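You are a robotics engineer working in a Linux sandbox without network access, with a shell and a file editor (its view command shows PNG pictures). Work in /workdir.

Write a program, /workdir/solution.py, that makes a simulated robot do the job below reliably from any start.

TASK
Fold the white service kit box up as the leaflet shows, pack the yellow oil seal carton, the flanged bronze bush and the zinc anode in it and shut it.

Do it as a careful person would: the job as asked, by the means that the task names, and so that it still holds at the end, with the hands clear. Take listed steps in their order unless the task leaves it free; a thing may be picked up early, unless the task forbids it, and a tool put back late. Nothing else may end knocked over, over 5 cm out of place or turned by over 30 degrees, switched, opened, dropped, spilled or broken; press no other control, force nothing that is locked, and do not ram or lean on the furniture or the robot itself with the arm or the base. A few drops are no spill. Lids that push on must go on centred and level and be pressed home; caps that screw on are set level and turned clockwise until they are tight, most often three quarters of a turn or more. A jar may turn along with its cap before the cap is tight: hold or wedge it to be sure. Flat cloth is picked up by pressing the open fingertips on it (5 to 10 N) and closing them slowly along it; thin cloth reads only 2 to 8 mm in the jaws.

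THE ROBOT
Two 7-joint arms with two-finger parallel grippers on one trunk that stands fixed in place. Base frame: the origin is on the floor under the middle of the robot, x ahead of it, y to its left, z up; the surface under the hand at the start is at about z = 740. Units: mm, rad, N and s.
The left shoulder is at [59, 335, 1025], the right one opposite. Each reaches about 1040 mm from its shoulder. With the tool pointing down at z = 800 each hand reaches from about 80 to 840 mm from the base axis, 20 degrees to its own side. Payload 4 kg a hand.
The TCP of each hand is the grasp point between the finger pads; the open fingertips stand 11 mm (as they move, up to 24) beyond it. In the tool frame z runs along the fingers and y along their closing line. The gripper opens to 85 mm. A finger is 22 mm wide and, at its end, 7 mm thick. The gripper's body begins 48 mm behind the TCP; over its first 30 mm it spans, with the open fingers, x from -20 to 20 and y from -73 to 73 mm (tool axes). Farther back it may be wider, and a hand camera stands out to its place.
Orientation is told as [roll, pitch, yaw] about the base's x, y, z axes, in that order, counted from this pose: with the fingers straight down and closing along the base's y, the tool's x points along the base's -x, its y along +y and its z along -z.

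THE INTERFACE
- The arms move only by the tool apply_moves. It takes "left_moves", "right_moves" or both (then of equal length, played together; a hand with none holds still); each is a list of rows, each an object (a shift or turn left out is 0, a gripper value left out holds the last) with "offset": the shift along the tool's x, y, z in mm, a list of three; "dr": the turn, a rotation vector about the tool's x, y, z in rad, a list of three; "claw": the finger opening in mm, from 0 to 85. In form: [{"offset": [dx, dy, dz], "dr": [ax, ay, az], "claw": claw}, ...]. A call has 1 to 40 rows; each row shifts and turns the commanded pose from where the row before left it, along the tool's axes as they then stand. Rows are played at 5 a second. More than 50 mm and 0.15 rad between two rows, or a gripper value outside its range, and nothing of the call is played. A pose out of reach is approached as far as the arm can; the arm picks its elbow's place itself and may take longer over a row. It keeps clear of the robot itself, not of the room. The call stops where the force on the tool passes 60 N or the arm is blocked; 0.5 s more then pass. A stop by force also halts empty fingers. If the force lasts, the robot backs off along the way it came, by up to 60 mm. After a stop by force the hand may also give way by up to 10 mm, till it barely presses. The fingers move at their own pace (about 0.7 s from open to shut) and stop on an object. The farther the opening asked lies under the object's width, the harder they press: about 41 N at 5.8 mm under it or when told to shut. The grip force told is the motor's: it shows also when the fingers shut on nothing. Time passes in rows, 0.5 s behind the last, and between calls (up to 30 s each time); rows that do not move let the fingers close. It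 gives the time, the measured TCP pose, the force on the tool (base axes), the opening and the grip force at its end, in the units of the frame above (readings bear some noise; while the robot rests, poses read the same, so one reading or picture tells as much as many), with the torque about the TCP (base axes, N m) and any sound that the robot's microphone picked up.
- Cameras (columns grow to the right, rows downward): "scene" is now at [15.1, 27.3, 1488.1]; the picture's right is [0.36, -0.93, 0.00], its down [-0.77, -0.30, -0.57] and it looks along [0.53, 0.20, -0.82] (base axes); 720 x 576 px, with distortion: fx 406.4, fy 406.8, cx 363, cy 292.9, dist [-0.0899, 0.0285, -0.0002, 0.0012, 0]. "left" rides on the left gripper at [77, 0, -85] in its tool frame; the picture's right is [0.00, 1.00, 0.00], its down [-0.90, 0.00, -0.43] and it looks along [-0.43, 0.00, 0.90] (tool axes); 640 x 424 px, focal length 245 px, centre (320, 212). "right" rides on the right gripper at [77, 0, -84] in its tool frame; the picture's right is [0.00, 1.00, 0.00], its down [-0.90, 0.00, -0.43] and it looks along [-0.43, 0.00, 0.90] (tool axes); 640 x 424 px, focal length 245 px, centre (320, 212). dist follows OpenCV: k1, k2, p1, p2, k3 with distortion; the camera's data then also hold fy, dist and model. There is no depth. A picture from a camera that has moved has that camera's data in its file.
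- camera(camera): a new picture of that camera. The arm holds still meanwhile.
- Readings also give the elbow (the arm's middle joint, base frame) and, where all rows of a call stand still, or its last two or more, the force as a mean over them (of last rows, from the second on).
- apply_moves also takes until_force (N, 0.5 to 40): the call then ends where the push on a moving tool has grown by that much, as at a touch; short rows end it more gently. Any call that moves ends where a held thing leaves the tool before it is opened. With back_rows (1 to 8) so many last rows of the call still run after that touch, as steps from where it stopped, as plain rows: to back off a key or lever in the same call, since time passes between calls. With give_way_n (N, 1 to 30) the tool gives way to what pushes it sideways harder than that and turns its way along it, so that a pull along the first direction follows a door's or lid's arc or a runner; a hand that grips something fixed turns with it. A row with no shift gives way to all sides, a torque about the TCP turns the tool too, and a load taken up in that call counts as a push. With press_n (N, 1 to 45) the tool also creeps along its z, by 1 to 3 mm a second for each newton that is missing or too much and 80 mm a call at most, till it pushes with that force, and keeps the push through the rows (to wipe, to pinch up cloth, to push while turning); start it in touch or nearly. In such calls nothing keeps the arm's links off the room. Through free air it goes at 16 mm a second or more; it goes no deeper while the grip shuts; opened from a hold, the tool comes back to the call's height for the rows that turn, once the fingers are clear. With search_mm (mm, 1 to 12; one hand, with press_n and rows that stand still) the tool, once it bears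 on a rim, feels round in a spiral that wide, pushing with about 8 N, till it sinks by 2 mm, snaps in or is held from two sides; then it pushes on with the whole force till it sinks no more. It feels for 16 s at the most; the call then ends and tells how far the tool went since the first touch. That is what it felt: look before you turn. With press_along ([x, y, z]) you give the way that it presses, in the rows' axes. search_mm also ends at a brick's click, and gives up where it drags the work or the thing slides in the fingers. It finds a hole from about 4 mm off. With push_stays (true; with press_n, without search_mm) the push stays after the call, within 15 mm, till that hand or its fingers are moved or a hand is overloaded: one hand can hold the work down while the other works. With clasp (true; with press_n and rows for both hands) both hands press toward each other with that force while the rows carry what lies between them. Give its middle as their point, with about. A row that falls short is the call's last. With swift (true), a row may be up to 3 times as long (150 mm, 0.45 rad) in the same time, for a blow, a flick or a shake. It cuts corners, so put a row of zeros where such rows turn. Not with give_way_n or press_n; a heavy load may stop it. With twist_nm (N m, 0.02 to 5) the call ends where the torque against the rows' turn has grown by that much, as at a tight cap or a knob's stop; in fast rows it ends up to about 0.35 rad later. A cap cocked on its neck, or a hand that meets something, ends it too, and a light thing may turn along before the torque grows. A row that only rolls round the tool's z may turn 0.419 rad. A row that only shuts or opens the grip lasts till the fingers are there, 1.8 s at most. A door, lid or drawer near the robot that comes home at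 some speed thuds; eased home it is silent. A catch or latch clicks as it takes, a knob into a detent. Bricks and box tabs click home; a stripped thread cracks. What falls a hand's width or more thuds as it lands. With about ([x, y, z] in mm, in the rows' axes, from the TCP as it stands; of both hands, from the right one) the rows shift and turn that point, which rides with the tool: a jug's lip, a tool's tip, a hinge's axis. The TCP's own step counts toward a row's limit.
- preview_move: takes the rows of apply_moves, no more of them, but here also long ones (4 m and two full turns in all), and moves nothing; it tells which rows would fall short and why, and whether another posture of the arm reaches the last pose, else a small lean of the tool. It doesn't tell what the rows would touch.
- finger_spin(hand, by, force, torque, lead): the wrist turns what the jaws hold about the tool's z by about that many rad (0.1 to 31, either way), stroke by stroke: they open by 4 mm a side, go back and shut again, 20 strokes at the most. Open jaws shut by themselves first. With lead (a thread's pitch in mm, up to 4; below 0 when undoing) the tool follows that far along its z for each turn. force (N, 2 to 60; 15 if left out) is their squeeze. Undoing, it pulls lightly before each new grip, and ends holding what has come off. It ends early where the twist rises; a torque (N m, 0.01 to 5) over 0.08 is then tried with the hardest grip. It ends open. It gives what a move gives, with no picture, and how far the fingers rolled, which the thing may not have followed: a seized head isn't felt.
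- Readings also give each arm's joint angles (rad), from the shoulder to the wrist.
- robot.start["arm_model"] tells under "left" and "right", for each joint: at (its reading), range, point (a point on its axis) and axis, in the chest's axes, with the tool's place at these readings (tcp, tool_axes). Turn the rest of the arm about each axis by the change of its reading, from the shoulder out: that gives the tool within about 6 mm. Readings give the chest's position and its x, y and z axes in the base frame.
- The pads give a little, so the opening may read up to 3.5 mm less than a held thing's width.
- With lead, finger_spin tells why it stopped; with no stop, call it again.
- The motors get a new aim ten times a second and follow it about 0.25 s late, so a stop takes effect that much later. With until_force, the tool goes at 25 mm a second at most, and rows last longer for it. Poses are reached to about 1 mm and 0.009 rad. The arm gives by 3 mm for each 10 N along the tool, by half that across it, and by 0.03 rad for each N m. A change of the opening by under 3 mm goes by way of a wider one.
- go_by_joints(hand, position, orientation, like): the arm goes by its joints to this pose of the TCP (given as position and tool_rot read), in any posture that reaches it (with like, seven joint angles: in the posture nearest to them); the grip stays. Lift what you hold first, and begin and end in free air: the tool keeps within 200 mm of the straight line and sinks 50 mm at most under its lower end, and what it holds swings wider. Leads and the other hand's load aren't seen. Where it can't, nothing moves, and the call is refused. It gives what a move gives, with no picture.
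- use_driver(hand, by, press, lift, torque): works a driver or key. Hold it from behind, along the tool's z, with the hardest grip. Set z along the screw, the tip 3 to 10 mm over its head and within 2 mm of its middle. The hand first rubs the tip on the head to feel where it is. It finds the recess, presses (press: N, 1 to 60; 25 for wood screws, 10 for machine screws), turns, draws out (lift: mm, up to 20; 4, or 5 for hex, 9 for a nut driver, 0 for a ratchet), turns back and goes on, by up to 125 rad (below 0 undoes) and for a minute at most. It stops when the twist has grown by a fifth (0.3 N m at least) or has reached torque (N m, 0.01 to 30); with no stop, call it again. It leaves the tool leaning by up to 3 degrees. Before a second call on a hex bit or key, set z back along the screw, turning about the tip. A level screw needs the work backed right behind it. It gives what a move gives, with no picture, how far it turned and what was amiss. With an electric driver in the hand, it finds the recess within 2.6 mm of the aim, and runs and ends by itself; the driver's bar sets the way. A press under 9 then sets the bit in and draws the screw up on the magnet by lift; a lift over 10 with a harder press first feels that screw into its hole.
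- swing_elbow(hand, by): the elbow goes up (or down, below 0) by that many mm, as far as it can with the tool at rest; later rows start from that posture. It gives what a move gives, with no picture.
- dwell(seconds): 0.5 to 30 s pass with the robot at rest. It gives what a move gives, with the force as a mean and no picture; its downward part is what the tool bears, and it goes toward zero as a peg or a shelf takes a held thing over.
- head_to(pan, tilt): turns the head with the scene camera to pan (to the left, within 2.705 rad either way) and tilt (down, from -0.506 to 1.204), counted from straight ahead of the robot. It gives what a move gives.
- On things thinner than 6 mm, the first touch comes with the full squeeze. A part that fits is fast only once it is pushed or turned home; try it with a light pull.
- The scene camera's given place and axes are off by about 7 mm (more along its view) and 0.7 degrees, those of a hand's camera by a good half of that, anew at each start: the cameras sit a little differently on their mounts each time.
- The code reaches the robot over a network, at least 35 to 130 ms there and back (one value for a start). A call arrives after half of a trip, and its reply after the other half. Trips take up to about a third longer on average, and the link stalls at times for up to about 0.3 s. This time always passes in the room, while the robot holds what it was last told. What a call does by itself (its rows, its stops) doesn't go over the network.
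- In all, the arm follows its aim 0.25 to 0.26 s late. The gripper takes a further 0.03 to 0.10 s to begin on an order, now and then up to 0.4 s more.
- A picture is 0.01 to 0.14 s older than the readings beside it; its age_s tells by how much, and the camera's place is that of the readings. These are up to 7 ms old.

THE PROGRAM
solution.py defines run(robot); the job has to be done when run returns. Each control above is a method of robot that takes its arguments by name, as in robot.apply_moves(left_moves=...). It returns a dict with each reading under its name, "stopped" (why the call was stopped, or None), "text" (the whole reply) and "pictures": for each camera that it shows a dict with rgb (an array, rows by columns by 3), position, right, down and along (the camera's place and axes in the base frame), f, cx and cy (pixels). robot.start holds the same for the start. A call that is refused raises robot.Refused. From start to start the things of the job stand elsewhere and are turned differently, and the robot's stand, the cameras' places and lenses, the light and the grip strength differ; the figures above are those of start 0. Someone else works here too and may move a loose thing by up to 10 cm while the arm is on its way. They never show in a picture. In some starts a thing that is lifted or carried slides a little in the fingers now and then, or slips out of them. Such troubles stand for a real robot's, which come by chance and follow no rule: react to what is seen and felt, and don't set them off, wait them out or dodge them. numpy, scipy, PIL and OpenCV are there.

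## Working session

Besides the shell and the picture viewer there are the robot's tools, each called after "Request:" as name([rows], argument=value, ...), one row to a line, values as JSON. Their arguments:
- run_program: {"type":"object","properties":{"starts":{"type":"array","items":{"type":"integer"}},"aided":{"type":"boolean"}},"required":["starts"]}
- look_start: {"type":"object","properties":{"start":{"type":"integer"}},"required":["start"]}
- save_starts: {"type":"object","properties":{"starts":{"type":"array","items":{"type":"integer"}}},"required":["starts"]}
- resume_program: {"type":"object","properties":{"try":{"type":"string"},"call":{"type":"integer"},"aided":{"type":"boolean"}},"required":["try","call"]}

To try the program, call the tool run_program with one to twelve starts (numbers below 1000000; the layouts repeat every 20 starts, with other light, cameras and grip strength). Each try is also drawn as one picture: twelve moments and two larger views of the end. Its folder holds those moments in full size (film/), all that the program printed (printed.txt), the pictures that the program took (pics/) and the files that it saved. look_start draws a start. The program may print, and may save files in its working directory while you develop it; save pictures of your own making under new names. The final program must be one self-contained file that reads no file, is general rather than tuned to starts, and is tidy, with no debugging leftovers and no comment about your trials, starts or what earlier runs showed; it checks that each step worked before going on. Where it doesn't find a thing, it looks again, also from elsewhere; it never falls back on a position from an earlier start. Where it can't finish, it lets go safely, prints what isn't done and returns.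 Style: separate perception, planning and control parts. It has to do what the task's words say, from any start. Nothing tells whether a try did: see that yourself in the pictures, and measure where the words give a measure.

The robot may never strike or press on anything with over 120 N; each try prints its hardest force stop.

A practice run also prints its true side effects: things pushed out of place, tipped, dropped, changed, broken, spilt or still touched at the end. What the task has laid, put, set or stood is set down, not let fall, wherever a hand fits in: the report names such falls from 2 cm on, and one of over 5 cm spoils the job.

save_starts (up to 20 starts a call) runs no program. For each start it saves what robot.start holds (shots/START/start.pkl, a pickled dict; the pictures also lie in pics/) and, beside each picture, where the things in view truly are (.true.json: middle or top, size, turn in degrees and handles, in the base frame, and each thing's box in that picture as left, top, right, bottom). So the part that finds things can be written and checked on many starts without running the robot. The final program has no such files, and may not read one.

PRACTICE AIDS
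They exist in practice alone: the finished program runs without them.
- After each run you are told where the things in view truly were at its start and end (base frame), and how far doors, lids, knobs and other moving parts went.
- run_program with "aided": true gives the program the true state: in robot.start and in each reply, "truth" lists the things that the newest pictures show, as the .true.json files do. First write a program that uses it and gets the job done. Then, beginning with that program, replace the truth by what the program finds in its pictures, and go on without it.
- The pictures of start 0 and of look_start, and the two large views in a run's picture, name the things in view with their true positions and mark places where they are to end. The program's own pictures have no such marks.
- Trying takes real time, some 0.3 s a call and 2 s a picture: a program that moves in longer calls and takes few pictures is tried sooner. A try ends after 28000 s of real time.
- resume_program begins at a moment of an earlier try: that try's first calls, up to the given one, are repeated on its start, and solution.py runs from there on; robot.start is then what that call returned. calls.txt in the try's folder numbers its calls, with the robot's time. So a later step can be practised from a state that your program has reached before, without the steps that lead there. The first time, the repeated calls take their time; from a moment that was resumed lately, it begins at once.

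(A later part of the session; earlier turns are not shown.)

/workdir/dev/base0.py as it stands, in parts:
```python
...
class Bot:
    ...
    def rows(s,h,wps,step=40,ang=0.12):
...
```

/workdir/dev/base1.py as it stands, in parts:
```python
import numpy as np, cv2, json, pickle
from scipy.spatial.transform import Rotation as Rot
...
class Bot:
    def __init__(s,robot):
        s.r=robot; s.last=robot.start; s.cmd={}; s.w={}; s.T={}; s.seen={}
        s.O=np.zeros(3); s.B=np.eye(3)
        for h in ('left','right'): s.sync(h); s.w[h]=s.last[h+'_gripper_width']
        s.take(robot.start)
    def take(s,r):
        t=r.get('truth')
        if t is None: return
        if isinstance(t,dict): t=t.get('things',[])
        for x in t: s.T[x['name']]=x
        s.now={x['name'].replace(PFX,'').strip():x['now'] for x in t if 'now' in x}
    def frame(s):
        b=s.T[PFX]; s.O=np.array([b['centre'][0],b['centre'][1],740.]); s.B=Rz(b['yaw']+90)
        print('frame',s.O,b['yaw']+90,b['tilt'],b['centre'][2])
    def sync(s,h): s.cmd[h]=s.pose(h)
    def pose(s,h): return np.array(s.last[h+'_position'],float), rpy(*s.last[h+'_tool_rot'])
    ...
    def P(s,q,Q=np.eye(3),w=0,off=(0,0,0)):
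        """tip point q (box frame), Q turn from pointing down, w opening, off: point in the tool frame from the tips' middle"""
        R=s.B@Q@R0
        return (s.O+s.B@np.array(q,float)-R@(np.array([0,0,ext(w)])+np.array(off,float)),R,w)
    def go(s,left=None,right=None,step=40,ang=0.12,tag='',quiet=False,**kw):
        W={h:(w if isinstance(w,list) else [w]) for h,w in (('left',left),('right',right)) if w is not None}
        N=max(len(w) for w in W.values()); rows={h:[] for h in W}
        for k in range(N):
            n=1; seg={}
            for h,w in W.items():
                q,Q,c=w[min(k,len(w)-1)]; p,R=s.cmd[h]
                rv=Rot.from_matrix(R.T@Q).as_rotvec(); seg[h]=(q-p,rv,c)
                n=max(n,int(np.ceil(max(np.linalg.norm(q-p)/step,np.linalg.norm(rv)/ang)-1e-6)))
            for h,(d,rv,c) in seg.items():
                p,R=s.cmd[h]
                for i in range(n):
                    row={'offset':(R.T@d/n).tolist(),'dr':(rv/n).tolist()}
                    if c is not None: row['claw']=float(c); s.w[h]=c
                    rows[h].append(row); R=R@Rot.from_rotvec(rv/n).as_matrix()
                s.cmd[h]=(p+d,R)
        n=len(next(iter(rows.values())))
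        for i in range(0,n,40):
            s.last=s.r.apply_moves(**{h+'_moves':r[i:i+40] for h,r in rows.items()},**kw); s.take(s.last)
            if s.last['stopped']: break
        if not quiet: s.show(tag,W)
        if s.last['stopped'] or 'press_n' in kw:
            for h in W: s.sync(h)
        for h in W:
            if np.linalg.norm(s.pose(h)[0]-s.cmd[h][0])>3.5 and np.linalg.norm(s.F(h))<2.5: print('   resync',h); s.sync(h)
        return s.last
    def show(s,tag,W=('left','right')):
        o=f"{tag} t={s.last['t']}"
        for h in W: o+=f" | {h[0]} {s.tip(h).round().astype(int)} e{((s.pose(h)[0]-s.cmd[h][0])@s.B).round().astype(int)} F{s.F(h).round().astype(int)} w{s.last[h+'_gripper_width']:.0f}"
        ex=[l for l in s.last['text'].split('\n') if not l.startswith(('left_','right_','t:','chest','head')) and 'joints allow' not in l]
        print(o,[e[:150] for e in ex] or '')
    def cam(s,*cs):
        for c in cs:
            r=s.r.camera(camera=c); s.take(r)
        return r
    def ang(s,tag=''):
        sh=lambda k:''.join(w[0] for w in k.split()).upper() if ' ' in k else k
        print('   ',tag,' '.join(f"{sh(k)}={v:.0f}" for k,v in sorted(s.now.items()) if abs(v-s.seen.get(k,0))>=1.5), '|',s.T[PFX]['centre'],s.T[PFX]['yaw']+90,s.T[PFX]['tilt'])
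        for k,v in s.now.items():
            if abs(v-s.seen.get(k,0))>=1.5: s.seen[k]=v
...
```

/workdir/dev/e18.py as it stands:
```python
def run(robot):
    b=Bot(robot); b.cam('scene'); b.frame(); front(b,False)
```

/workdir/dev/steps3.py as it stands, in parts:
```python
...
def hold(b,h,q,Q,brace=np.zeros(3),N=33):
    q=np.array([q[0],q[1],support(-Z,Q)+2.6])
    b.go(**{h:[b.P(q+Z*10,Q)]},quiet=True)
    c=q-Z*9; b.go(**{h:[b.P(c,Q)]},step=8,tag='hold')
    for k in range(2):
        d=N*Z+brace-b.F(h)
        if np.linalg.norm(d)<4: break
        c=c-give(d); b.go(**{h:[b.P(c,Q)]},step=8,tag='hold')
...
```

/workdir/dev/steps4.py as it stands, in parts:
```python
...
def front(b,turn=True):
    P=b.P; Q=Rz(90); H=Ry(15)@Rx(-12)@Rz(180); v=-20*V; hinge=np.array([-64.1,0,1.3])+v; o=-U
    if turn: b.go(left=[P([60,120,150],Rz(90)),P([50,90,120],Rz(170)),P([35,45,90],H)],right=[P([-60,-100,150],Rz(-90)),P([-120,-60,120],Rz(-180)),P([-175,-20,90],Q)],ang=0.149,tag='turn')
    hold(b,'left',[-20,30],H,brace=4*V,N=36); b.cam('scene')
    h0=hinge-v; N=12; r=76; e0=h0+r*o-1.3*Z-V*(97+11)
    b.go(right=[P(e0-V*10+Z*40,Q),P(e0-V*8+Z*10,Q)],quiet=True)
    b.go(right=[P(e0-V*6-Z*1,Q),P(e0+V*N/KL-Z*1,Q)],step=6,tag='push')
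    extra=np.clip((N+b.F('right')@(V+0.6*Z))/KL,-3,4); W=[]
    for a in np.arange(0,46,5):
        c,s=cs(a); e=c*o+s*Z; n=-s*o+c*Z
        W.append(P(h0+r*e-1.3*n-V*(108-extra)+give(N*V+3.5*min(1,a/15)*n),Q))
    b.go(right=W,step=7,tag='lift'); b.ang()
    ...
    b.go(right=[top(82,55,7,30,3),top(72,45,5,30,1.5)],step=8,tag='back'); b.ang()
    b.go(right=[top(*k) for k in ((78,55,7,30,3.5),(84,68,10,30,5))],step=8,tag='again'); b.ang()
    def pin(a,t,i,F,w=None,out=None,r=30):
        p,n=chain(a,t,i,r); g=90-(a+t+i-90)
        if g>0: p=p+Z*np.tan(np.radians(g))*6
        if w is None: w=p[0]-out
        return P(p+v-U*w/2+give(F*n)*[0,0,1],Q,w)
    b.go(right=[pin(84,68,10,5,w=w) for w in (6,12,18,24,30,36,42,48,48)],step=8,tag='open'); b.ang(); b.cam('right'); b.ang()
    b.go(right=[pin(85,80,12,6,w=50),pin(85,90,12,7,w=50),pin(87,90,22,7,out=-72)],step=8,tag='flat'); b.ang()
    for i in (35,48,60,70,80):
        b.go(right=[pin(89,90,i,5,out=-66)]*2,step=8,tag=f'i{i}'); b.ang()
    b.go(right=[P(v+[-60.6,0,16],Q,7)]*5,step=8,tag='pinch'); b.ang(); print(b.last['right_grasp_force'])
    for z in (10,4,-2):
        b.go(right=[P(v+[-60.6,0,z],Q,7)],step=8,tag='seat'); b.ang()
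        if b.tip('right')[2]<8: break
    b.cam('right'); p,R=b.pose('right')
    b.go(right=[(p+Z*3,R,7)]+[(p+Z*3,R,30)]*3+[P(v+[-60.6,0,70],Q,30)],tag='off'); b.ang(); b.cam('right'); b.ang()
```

Request:
resume_program(try="020_start8", call=48, aided=true)

```text
start 8: the program ran to its end; ended at 167 s after 35 calls; force stops 0; side effects: kit box is still touched; picture: runs/027_start8/film.png
truly, at the start (base frame, mm): white service kit box middle [449.0, 151.0, 741.0], turned -91.0 degrees; yellow oil seal carton middle [484.0, -127.0, 753.0], turned -95.0 degrees; white service kit box inside top [450.0, 151.0, 743.0], turned -91.0 degrees; flanged bronze bush middle [402.0, -119.0, 755.0], turned -95.0 degrees; zinc anode middle [323.0, -112.0, 753.0], turned -95.0 degrees; orange towel middle [630.0, -391.0, 761.0]; white service kit box back wall middle [534.0, 149.0, 741.0], turned to -0.0 degrees (shut 90.0, open 0.0); white service kit box lid middle [615.0, 147.0, 741.0], turned to -0.0 degrees (shut 90.0, open 0.0); white service kit box left back ear middle [537.0, 271.0, 741.0], turned to 0.0 degrees (shut 90.0, open 0.0); white service kit box left side middle [452.0, 274.0, 741.0], turned to 0.0 degrees (shut 90.0, open 0.0); white service kit box left lid wing middle [620.0, 259.0, 741.0], turned to 0.0 degrees (shut 90.0, open 0.0); white service kit box right back ear middle [531.0, 26.0, 741.0], turned to 0.0 degrees (shut 90.0, open 0.0); white service kit box front wall middle [363.0, 153.0, 741.0], turned to -0.0 degrees (shut 90.0, open 0.0); white service kit box right side middle [446.0, 28.0, 741.0], turned to 0.0 degrees (shut 90.0, open 0.0); white service kit box right lid wing middle [615.0, 34.0, 741.0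], turned to 0.0 degrees (shut 90.0, open 0.0); white service kit box lid flap middle [691.0, 145.0, 741.0], turned to 0.0 degrees (shut 90.0, open 0.0)
truly, at the end (base frame, mm): white service kit box middle [449.0, 154.0, 741.0], turned -92.0 degrees; yellow oil seal carton middle [484.0, -127.0, 753.0], turned -95.0 degrees; white service kit box inside top [451.0, 154.0, 743.0], turned -92.0 degrees; flanged bronze bush middle [402.0, -119.0, 755.0], turned -95.0 degrees; zinc anode middle [323.0, -112.0, 753.0], turned -95.0 degrees; white service kit box inner wall middle [376.0, 156.0, 795.0], turned to 33.4 degrees (shut 90.0, open 0.0); white service kit box left back ear middle [514.0, 231.0, 765.0], turned to 87.0 degrees (shut 90.0, open 0.0); white service kit box wall top middle [359.0, 157.0, 779.0], turned to 55.9 degrees (shut 90.0, open 0.0); white service kit box back wall middle [535.0, 150.0, 741.0], turned to 0.2 degrees (shut 90.0, open 0.0); white service kit box left side middle [453.0, 257.0, 763.0], turned to 83.6 degrees (shut 90.0, open 0.0); white service kit box front wall middle [371.0, 157.0, 758.0], turned to 51.5 degrees (shut 90.0, open 0.0); white service kit box right front ear middle [384.0, 80.0, 765.0], turned to 88.4 degrees (shut 90.0, open 0.0); white service kit box left front ear middle [390.0, 233.0, 766.0], turned to 88.4 degrees (shut 90.0, open 0.0); white service kit box right back ear middle [507.0, 72.0, 765.0], turned to 87.7 degrees (shut 90.0, open 0.0); white service kit box right side middle [445.0, 50.0, 763.0], turned to 84.6 degrees (shut 90.0, open 0.0); white service kit box lid middle [615.0, 147.0, 742.0], turned to -0.1 degrees (shut 90.0, open 0.0)
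truly, parts that move: white service kit box back wall turns from 90 (shut) to 0 (open) degrees: -0 at the start, -0 to 0.3 on the way, 0.2 at the end; white service kit box lid turns from 90 (shut) to 0 (open) degrees: -0 at the start, -0.1 to -0 on the way, -0.1 at the end; white service kit box left back ear turns from 90 (shut) to 0 (open) degrees: 0 at the start, 0 to 87.1 on the way, 87 at the end; white service kit box left side turns from 90 (shut) to 0 (open) degrees: 0 at the start, 0 to 90.7 on the way, 83.6 at the end; white service kit box left lid wing turns from 90 (shut) to 0 (open) degrees: 0 at the start, 0 to 0 on the way, -0 at the end; white service kit box right back ear turns from 90 (shut) to 0 (open) degrees: 0 at the start, 0 to 87.8 on the way, 87.7 at the end; white service kit box front wall turns from 90 (shut) to 0 (open) degrees: -0 at the start, -0 to 92.9 on the way, 51.5 at the end; white service kit box right side turns from 90 (shut) to 0 (open) degrees: 0 at the start, 0 to 90.7 on the way, 84.6 at the end
.6 | l [-19  31   5] e[ 1  3 14] F[-7  8 36] w0 
hold t=126.5 | l [-19  31   5] e[ 6  0 14] F[ 1  2 33] w0 
push t=129.6 | r [-140 -107    0] e[ 0 -7  1] F[  1 -12   7] w0 
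lift t=132.8 | r [-120 -104   51] e[-3 -7 -4] F[-3 -9  0] w0 
     FW=41 IW=3 LBE=87 LFE=88 LS=84 RBE=88 RFE=88 RS=85 WT=5 | [449.0, 153.0, 741.0] -2.0 0
round t=135.8 | r [-176  -19    3] e[ 0  1 -1] F[0 0 1] w0 
     FW=14 IW=1 WT=1 | [449.0, 153.0, 741.0] -2.0 0
frame [449. 153. 740.] -2.0 0 741.0
hold t=140.2 | l [29 35  5] e[1 0 1] F[-1  2  6] w0 
hold t=141.3 | l [29 34  5] e[ 4 -2 12] F[-1  0 25] w0 
hold t=142.1 | l [29 34  5] e[ 7 -2 15] F[ 1  0 30] w0 
up t=145.5 | r [-76 -20  70] e[-1  0 -1] F[-1  1  0] w0 
     FW=87 IW=6 WT=7 | [449.0, 153.0, 741.0] -2.0 0
over t=147.9 | r [-29 -18  51] e[-1  2  3] F[-4  0  6] w0 
     FW=93 IW=12 LFE=117 RFE=124 WT=68 | [449.0, 153.0, 741.0] -2.0 0
back t=149.9 | r [-66 -20  78] e[-1  0  0] F[-1  0  0] w0 
     FW=74 IW=4 LFE=88 RFE=88 WT=42 | [449.0, 153.0, 741.0] -2.0 0
again t=151.7 | r [-34 -20  60] e[-1  0  2] F[-1  0  4] w0 
     FW=91 IW=8 LFE=98 RFE=97 WT=59 | [449.0, 153.0, 741.0] -2.0 0
open t=154.1 | r [-58 -20  59] e[1 0 1] F[0 0 3] w49 
     WT=61 | [449.0, 153.0, 741.0] -2.0 0
      | [449.0, 153.0, 741.0] -2.0 0
flat t=155.6 | r [-51 -20  36] e[0 0 3] F[ 0 -1  5] w42 
     IW=12 LFE=95 LS=90 RFE=95 RS=90 WT=95 | [449.0, 153.0, 741.0] -2.0 0
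i35 t=156.6 | r [-48 -19  31] e[1 1 3] F[-1 -1  9] w34 
     IW=18 WT=98 | [449.0, 153.0, 741.0] -2.0 0
i48 t=157.6 | r [-51 -19  27] e[1 1 5] F[-1 -2  9] w30 
     IW=28 | [449.0, 153.0, 741.0] -2.0 0
i60 t=158.7 | r [-53 -19  24] e[1 1 5] F[ 0 -1  9] w25 
     IW=40 LFE=93 RFE=93 | [449.0, 153.0, 741.0] -2.0 0
i70 t=159.7 | r [-55 -19  22] e[1 1 5] F[ 0 -1 10] w22 
     IW=50 | [449.0, 153.0, 741.0] -2.0 0
i80 t=160.7 | r [-56 -19  21] e[2 1 6] F[ 1  0 10] w19 
     IW=58 LFE=91 RFE=91 | [449.0, 153.0, 741.0] -2.0 0
pinch t=162.3 | r [-57 -19  21] e[3 1 5] F[ 2 -1  7] w18 
     FW=88 IW=62 WT=96 | [449.0, 153.0, 741.0] -2.0 0
38.4
seat t=163.1 | r [-57 -19  21] e[ 3  1 11] F[ 0 -4 16] w18 
      | [449.0, 154.0, 741.0] -2.0 0
seat t=163.9 | r [-57 -19  21] e[ 3  1 17] F[-2 -7 26] w18 
      | [449.0, 154.0, 741.0] -2.0 0
seat t=164.7 | r [-57 -19  21] e[ 3  1 23] F[-4 -9 40] w18 
      | [449.0, 154.0, 741.0] -2.0 0
off t=166.8 | r [-61 -20  68] e[-1  0 -2] F[0 0 0] w29 
     FW=52 IW=33 LFE=88 LS=84 RFE=88 RS=85 WT=56 | [449.0, 154.0, 741.0] -2.0 0
      | [449.0, 154.0, 741.0] -2.0 0
```

```bash
cd /workdir; python3 - <<'E'
s=open('dev/steps4.py').read()
a=s.index("    for i in (35,48")
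s=s[:a]+'''    b.go(right=[pin(89,90,i,F,out=-66) for i,F in ((35,6),(48,5),(60,3))],step=8,tag='down'); b.ang()
    for z,w in ((21,21),(24,17),(26,13),(27,9)):
        b.go(right=[P(v+[-65.5+w/2,0,z],Q,w)]*2,step=8,tag=f'z{z}'); b.ang()
    b.go(right=[P(v+[-60.6,0,25],Q,6)]*3,step=8,tag='pinch'); b.ang(); print(b.last['right_grasp_force'])
    for z in (18,12,6):
'''+s[s.index("        b.go(right=[P(v+[-60.6,0,z],Q,7)],step=8,tag='seat')"):].replace("Q,7)],step=8,tag='seat'","Q,6)],step=8,tag='seat'").replace("R,7)]","R,6)]")
open('dev/steps4.py','w').write(s)
s=open('dev/base1.py').read()
s=s.replace("        if not quiet: s.show(tag,W)","        if not (quiet or s.mute) or s.last['stopped']: s.show(tag,W)").replace("s.seen={}","s.seen={}; s.mute=False").replace("    def ang(s,tag=''):\n","    def ang(s,tag=''):\n        if s.mute: return\n")
open('dev/base1.py','w').write(s)
s=open('dev/steps4.py').read()
s=s.replace("    hold(b,'left',[-20,30]","    b.mute=True; hold(b,'left',[-20,30]").replace("    def pin(","    b.mute=False\n    def pin(")
open('dev/steps4.py','w').write(s)
E
cat dev/base1.py dev/steps3.py dev/steps4.py dev/e18.py > solution.py
```

```text
(no output)
```

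Request:
resume_program(try="020_start8", call=48, aided=true)

```text
start 8: the program ran to its end; ended at 167 s after 35 calls; force stops 0; side effects: kit box is still touched; picture: runs/028_start8/film.png
truly, at the start (base frame, mm): white service kit box middle [449.0, 151.0, 741.0], turned -91.0 degrees; yellow oil seal carton middle [484.0, -127.0, 753.0], turned -95.0 degrees; white service kit box inside top [450.0, 151.0, 743.0], turned -91.0 degrees; flanged bronze bush middle [402.0, -119.0, 755.0], turned -95.0 degrees; zinc anode middle [323.0, -112.0, 753.0], turned -95.0 degrees; orange towel middle [630.0, -391.0, 761.0]; white service kit box back wall middle [534.0, 149.0, 741.0], turned to -0.0 degrees (shut 90.0, open 0.0); white service kit box lid middle [615.0, 147.0, 741.0], turned to -0.0 degrees (shut 90.0, open 0.0); white service kit box left back ear middle [537.0, 271.0, 741.0], turned to 0.0 degrees (shut 90.0, open 0.0); white service kit box left side middle [452.0, 274.0, 741.0], turned to 0.0 degrees (shut 90.0, open 0.0); white service kit box left lid wing middle [620.0, 259.0, 741.0], turned to 0.0 degrees (shut 90.0, open 0.0); white service kit box right back ear middle [531.0, 26.0, 741.0], turned to 0.0 degrees (shut 90.0, open 0.0); white service kit box front wall middle [363.0, 153.0, 741.0], turned to -0.0 degrees (shut 90.0, open 0.0); white service kit box right side middle [446.0, 28.0, 741.0], turned to 0.0 degrees (shut 90.0, open 0.0); white service kit box right lid wing middle [615.0, 34.0, 741.0], turned to 0.0 degrees (shut 90.0, open 0.0); white service kit box lid flap middle [691.0, 145.0, 741.0], turned to 0.0 degrees (shut 90.0, open 0.0)
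truly, at the end (base frame, mm): white service kit box middle [447.0, 152.0, 741.0], turned -92.0 degrees; yellow oil seal carton middle [484.0, -127.0, 753.0], turned -95.0 degrees; white service kit box inside top [449.0, 152.0, 743.0], turned -92.0 degrees; flanged bronze bush middle [402.0, -119.0, 755.0], turned -95.0 degrees; zinc anode middle [323.0, -112.0, 753.0], turned -95.0 degrees; white service kit box inner wall middle [375.0, 155.0, 795.0], turned to 34.1 degrees (shut 90.0, open 0.0); white service kit box left back ear middle [512.0, 229.0, 765.0], turned to 87.0 degrees (shut 90.0, open 0.0); white service kit box wall top middle [358.0, 156.0, 779.0], turned to 55.6 degrees (shut 90.0, open 0.0); white service kit box back wall middle [533.0, 149.0, 741.0], turned to 0.0 degrees (shut 90.0, open 0.0); white service kit box left side middle [451.0, 256.0, 763.0], turned to 83.6 degrees (shut 90.0, open 0.0); white service kit box front wall middle [370.0, 155.0, 758.0], turned to 51.4 degrees (shut 90.0, open 0.0); white service kit box right front ear middle [383.0, 78.0, 765.0], turned to 88.4 degrees (shut 90.0, open 0.0); white service kit box left front ear middle [389.0, 232.0, 766.0], turned to 88.3 degrees (shut 90.0, open 0.0); white service kit box right back ear middle [506.0, 71.0, 765.0], turned to 87.7 degrees (shut 90.0, open 0.0); white service kit box right side middle [443.0, 49.0, 763.0], turned to 84.6 degrees (shut 90.0, open 0.0); white service kit box lid middle [613.0, 146.0, 742.0], turned to -0.0 degrees (shut 90.0, open 0.0)
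truly, parts that move: white service kit box back wall turns from 90 (shut) to 0 (open) degrees: -0 at the start, -0 to 0.6 on the way, 0 at the end; white service kit box lid turns from 90 (shut) to 0 (open) degrees: -0 at the start, -0.1 to -0 on the way, -0 at the end; white service kit box left back ear turns from 90 (shut) to 0 (open) degrees: 0 at the start, 0 to 87.1 on the way, 87 at the end; white service kit box left side turns from 90 (shut) to 0 (open) degrees: 0 at the start, 0 to 90.6 on the way, 83.6 at the end; white service kit box left lid wing turns from 90 (shut) to 0 (open) degrees: 0 at the start, 0 to 0 on the way, -0 at the end; white service kit box right back ear turns from 90 (shut) to 0 (open) degrees: 0 at the start, 0 to 87.8 on the way, 87.7 at the end; white service kit box front wall turns from 90 (shut) to 0 (open) degrees: -0 at the start, -0 to 92.9 on the way, 51.4 at the end; white service kit box right side turns from 90 (shut) to 0 (open) degrees: 0 at the start, 0 to 90.6 on the way, 84.6 at the end
frame [450. 152. 740.] -1.0 0 741.0
frame [449. 153. 740.] -2.0 0 741.0
open t=153.8 | r [-57 -20  59] e[1 0 1] F[-2  1  3] w49 
     FW=91 IW=8 LBE=87 LFE=98 LS=84 RBE=88 RFE=98 RS=84 WT=61 | [449.0, 153.0, 741.0] -2.0 0
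      | [449.0, 153.0, 741.0] -2.0 0
flat t=155.3 | r [-51 -20  36] e[1 0 3] F[-1  0  4] w41 
     IW=11 LFE=95 LS=90 RFE=95 RS=90 WT=96 | [449.0, 153.0, 741.0] -2.0 0
down t=157.0 | r [-51 -19  28] e[2 1 9] F[ 1 -1  4] w28 ['stopped in row 3 (right hand): the held thing left the tool; the commanded pose is now the measured one']
     IW=31 LFE=93 RFE=93 WT=97 | [449.0, 153.0, 741.0] -2.0 0
z21 t=158.0 | r [-55 -19  25] e[0 1 4] F[-1 -1 11] w22 
     IW=46 WT=99 | [449.0, 153.0, 741.0] -2.0 0
z24 t=159.0 | r [-56 -18  24] e[1 2 0] F[2 2 4] w19 
     IW=54 LFE=91 RFE=91 | [449.0, 153.0, 741.0] -2.0 0
z26 t=160.0 | r [-58 -20  24] e[ 1  0 -2] F[ 2  1 -1] w18 
     FW=89 IW=59 LFE=90 RFE=90 | [448.0, 152.0, 742.0] -2.0 0
z27 t=161.0 | r [-60 -19  25] e[ 1  1 -2] F[ 3  2 -1] w17 
     IW=62 WT=96 | [447.0, 152.0, 742.0] -2.0 1
pinch t=162.2 | r [-60 -19  24] e[ 1  1 -1] F[2 3 2] w17 
      | [447.0, 152.0, 742.0] -2.0 0
39.2
seat t=163.0 | r [-60 -19  24] e[1 1 6] F[ 0 -3 12] w17 
      | [447.0, 152.0, 741.0] -2.0 0
seat t=163.8 | r [-60 -19  24] e[ 1  1 12] F[-2 -5 23] w17 
      | [447.0, 152.0, 741.0] -2.0 0
seat t=164.6 | r [-60 -19  24] e[ 1  1 18] F[-5 -9 35] w17 
      | [447.0, 152.0, 741.0] -2.0 0
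off t=166.7 | r [-62 -19  69] e[-2  1 -1] F[1 0 0] w30 
     FW=51 IW=34 LS=84 RS=85 WT=56 | [447.0, 152.0, 741.0] -2.0 0
      | [447.0, 152.0, 741.0] -2.0 0
```

```bash
cd /workdir; python3 - <<'E'
s=open('dev/base1.py').read()
a=s.index("    def go("); e=s.index("    def show(")
s=s[:a]+'''    def go(s,left=None,right=None,step=40,ang=0.12,tag='',quiet=False,**kw):
        W={h:(w if isinstance(w,list) else [w]) for h,w in (('left',left),('right',right)) if w is not None}
        for again in range(4):
            N=max(len(w) for w in W.values()); rows={h:[] for h in W}; idx=[]
            for k in range(N):
                n=1; seg={}
                for h,w in W.items():
                    q,Q,c=w[min(k,len(w)-1)]; p,R=s.cmd[h]
                    rv=Rot.from_matrix(R.T@Q).as_rotvec(); seg[h]=(q-p,rv,c)
                    n=max(n,int(np.ceil(max(np.linalg.norm(q-p)/step,np.linalg.norm(rv)/ang)-1e-6)))
                idx+=[k]*n
                for h,(d,rv,c) in seg.items():
                    p,R=s.cmd[h]
                    for i in range(n):
                        row={'offset':(R.T@d/n).tolist(),'dr':(rv/n).tolist()}
                        if c is not None: row['claw']=float(c); s.w[h]=c
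                        rows[h].append(row); R=R@Rot.from_rotvec(rv/n).as_matrix()
                    s.cmd[h]=(p+d,R)
            for i in range(0,len(idx),40):
                s.last=s.r.apply_moves(**{h+'_moves':r[i:i+40] for h,r in rows.items()},**kw); s.take(s.last)
                if s.last['stopped']: break
            if not (quiet or s.mute) or s.last['stopped']: s.show(tag,W)
            if s.last['stopped'] or 'press_n' in kw:
                for h in W: s.sync(h)
            if not (s.last['stopped'] and 'left the tool' in s.last['text']): break
            k=idx[min(len(idx)-1,i+int(re.search(r'stopped in row (\\d+)',s.last['text']).group(1))-1)]
            W={h:w[min(k,len(w)-1):] for h,w in W.items()}
        for h in W:
            if np.linalg.norm(s.pose(h)[0]-s.cmd[h][0])>3.5 and np.linalg.norm(s.F(h))<2.5: print('   resync',h); s.sync(h)
        return s.last
'''+s[e:]
s=s.replace("import numpy as np, cv2, json, pickle","import numpy as np, cv2, json, pickle, re")
open('dev/base1.py','w').write(s)
s=open('dev/steps4.py').read()
a=s.index("    b.go(right=[pin(85,80,12"); e=s.index("        b.go(right=[P(v+[-60.6,0,z],Q,6)],step=8,tag='seat')")
s=s[:a]+'''    b.go(right=[pin(85,80,12,6,w=52,r=32),pin(85,90,12,7,w=54,r=35),pin(87,95,17,7,out=-72,r=36)],step=8,tag='flat'); b.ang()
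    for i,F in ((28,8),(40,8),(52,7),(62,5)):
        b.go(right=[pin(89,96,i,F,out=-66,r=37)]*2,step=8,tag=f'i{i}'); b.ang()
    b.go(right=[P(v+[-60.6,0,11],Q,3)]*5,step=8,tag='pinch'); b.ang(); print(b.last['right_grasp_force'])
    for z in (5,0):
'''+s[e:].replace("<8: break","<6: break")
open('dev/steps4.py','w').write(s)
E
cat dev/base1.py dev/steps3.py dev/steps4.py dev/e18.py > solution.py
```

```text
(no output)
```

Request:
resume_program(try="020_start8", call=48, aided=true)

```text
start 8: the program ran to its end; ended at 169 s after 35 calls; force stops 0; side effects: kit box is still touched; picture: runs/029_start8/film.png
truly, at the start (base frame, mm): white service kit box middle [449.0, 151.0, 741.0], turned -91.0 degrees; yellow oil seal carton middle [484.0, -127.0, 753.0], turned -95.0 degrees; white service kit box inside top [450.0, 151.0, 743.0], turned -91.0 degrees; flanged bronze bush middle [402.0, -119.0, 755.0], turned -95.0 degrees; zinc anode middle [323.0, -112.0, 753.0], turned -95.0 degrees; orange towel middle [630.0, -391.0, 761.0]; white service kit box back wall middle [534.0, 149.0, 741.0], turned to -0.0 degrees (shut 90.0, open 0.0); white service kit box lid middle [615.0, 147.0, 741.0], turned to -0.0 degrees (shut 90.0, open 0.0); white service kit box left back ear middle [537.0, 271.0, 741.0], turned to 0.0 degrees (shut 90.0, open 0.0); white service kit box left side middle [452.0, 274.0, 741.0], turned to 0.0 degrees (shut 90.0, open 0.0); white service kit box left lid wing middle [620.0, 259.0, 741.0], turned to 0.0 degrees (shut 90.0, open 0.0); white service kit box right back ear middle [531.0, 26.0, 741.0], turned to 0.0 degrees (shut 90.0, open 0.0); white service kit box front wall middle [363.0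, 153.0, 741.0], turned to -0.0 degrees (shut 90.0, open 0.0); white service kit box right side middle [446.0, 28.0, 741.0], turned to 0.0 degrees (shut 90.0, open 0.0); white service kit box right lid wing middle [615.0, 34.0, 741.0], turned to 0.0 degrees (shut 90.0, open 0.0); white service kit box lid flap middle [691.0, 145.0, 741.0], turned to 0.0 degrees (shut 90.0, open 0.0)
truly, at the end (base frame, mm): white service kit box middle [439.0, 154.0, 741.0], turned -94.0 degrees; yellow oil seal carton middle [484.0, -127.0, 753.0], turned -95.0 degrees; white service kit box inside top [441.0, 154.0, 743.0], turned -94.0 degrees; flanged bronze bush middle [402.0, -119.0, 755.0], turned -95.0 degrees; zinc anode middle [323.0, -112.0, 753.0], turned -95.0 degrees; white service kit box left back ear middle [506.0, 230.0, 765.0], turned to 86.8 degrees (shut 90.0, open 0.0); white service kit box inner wall middle [369.0, 158.0, 792.0], turned to 41.9 degrees (shut 90.0, open 0.0); white service kit box back wall middle [525.0, 149.0, 741.0], turned to 0.0 degrees (shut 90.0, open 0.0); white service kit box wall top middle [350.0, 159.0, 779.0], turned to 56.8 degrees (shut 90.0, open 0.0); white service kit box left side middle [446.0, 258.0, 763.0], turned to 83.7 degrees (shut 90.0, open 0.0); white service kit box front wall middle [362.0, 159.0, 758.0], turned to 51.5 degrees (shut 90.0, open 0.0); white service kit box right front ear middle [373.0, 81.0, 765.0], turned to 88.4 degrees (shut 90.0, open 0.0); white service kit box left front ear middle [383.0, 234.0, 766.0], turned to 88.4 degrees (shut 90.0, open 0.0); white service kit box right side middle [433.0, 51.0, 763.0], turned to 84.6 degrees (shut 90.0, open 0.0); white service kit box right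 back ear middle [496.0, 71.0, 765.0], turned to 87.5 degrees (shut 90.0, open 0.0); white service kit box lid middle [605.0, 144.0, 742.0], turned to 0.0 degrees (shut 90.0, open 0.0)
truly, parts that move: white service kit box back wall turns from 90 (shut) to 0 (open) degrees: -0 at the start, -0 to 0.8 on the way, 0 at the end; white service kit box lid turns from 90 (shut) to 0 (open) degrees: -0 at the start, -0.1 to -0 on the way, 0 at the end; white service kit box left back ear turns from 90 (shut) to 0 (open) degrees: 0 at the start, 0 to 87.1 on the way, 86.8 at the end; white service kit box left side turns from 90 (shut) to 0 (open) degrees: 0 at the start, 0 to 90.6 on the way, 83.7 at the end; white service kit box left lid wing turns from 90 (shut) to 0 (open) degrees: 0 at the start, 0 to 0 on the way, 0 at the end; white service kit box right back ear turns from 90 (shut) to 0 (open) degrees: 0 at the start, 0 to 87.8 on the way, 87.5 at the end; white service kit box front wall turns from 90 (shut) to 0 (open) degrees: -0 at the start, -0 to 93 on the way, 51.5 at the end; white service kit box right side turns from 90 (shut) to 0 (open) degrees: 0 at the start, 0 to 90.6 on the way, 84.6 at the end
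frame [450. 152. 740.] -1.0 0 741.0
frame [449. 153. 740.] -2.0 0 741.0
open t=153.9 | r [-57 -20  59] e[1 0 1] F[ 0 -2  4] w48 
     FW=91 IW=8 LBE=87 LFE=99 LS=84 RBE=88 RFE=98 RS=84 WT=61 | [449.0, 153.0, 741.0] -2.0 0
      | [449.0, 153.0, 741.0] -2.0 0
flat t=155.8 | r [-47 -20  33] e[1 0 2] F[1 0 4] w48 
     IW=13 LFE=94 LS=90 RFE=94 RS=90 WT=95 | [449.0, 153.0, 741.0] -2.0 0
i28 t=157.0 | r [-45 -19  26] e[1 1 4] F[-1 -4  8] w43 
     IW=22 WT=98 | [449.0, 153.0, 741.0] -2.0 0
i40 t=158.2 | r [-47 -19  25] e[1 1 9] F[ 0 -1  3] w39 ['stopped in row 2 (right hand): the held thing left the tool; the commanded pose is now the measured one']
i40 t=159.7 | r [-47 -20  15] e[ 2  0 -1] F[0 2 3] w36 
     IW=36 LFE=92 RFE=92 | [449.0, 153.0, 741.0] -2.0 0
i52 t=160.8 | r [-50 -20  14] e[1 0 2] F[2 0 3] w32 ['stopped in row 2 (right hand): the held thing left the tool; the commanded pose is now the measured one']
i52 t=161.6 | r [-50 -20  14] e[1 0 3] F[ 1 -1  5] w30 
     IW=45 | [449.0, 153.0, 741.0] -2.0 0
i62 t=163.2 | r [-54 -20  10] e[0 0 1] F[1 1 4] w24 
     IW=56 LFE=90 RFE=90 | [449.0, 153.0, 741.0] -2.0 0
pinch t=164.8 | r [-61 -20  13] e[0 0 2] F[0 0 4] w20 
     FW=88 IW=76 WT=86 | [445.0, 153.0, 742.0] -2.0 1
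34.6
seat t=165.6 | r [-61 -20  11] e[0 0 6] F[-2 -3 13] w19 
     IW=79 WT=85 | [445.0, 153.0, 741.0] -2.0 0
seat t=166.4 | r [-61 -20  11] e[ 0  0 11] F[-3 -4 18] w19 
     LS=89 RS=89 | [445.0, 153.0, 741.0] -2.0 0
off t=168.5 | r [-60 -20  71] e[1 0 1] F[0 0 0] w30 
     FW=52 IW=42 LS=84 RS=85 WT=57 | [439.0, 154.0, 741.0] -4.0 0
      | [439.0, 154.0, 741.0] -4.0 0
```

```bash
cd /workdir; grep -n "16[3-5]\.[0-9] s" runs/029_start8/calls.txt; cat > dev/e19.py <<'E'
def run(robot):
    b=Bot(robot); b.cam('scene'); b.frame(); b.ang()
    p,R=b.pose('right'); c=b.O+b.B@np.array([-64.1,0,1.3]); ax=b.B@V
    for th in (-4,-8,0,3,-4,-8,0,3,-4,-8,0):
        T=Rot.from_rotvec(np.radians(th)*ax).as_matrix()
        b.go(right=[(c+T@(p-c),T@R,0)]*2,ang=0.04,tag=f'th{th}'); b.ang()
    b.cam('right')
E
cat dev/base1.py dev/steps3.py dev/steps4.py dev/e19.py > solution.py
```

```text
77:77 163.2 s apply_moves
78:78 164.8 s apply_moves
79:79 165.6 s apply_moves
```

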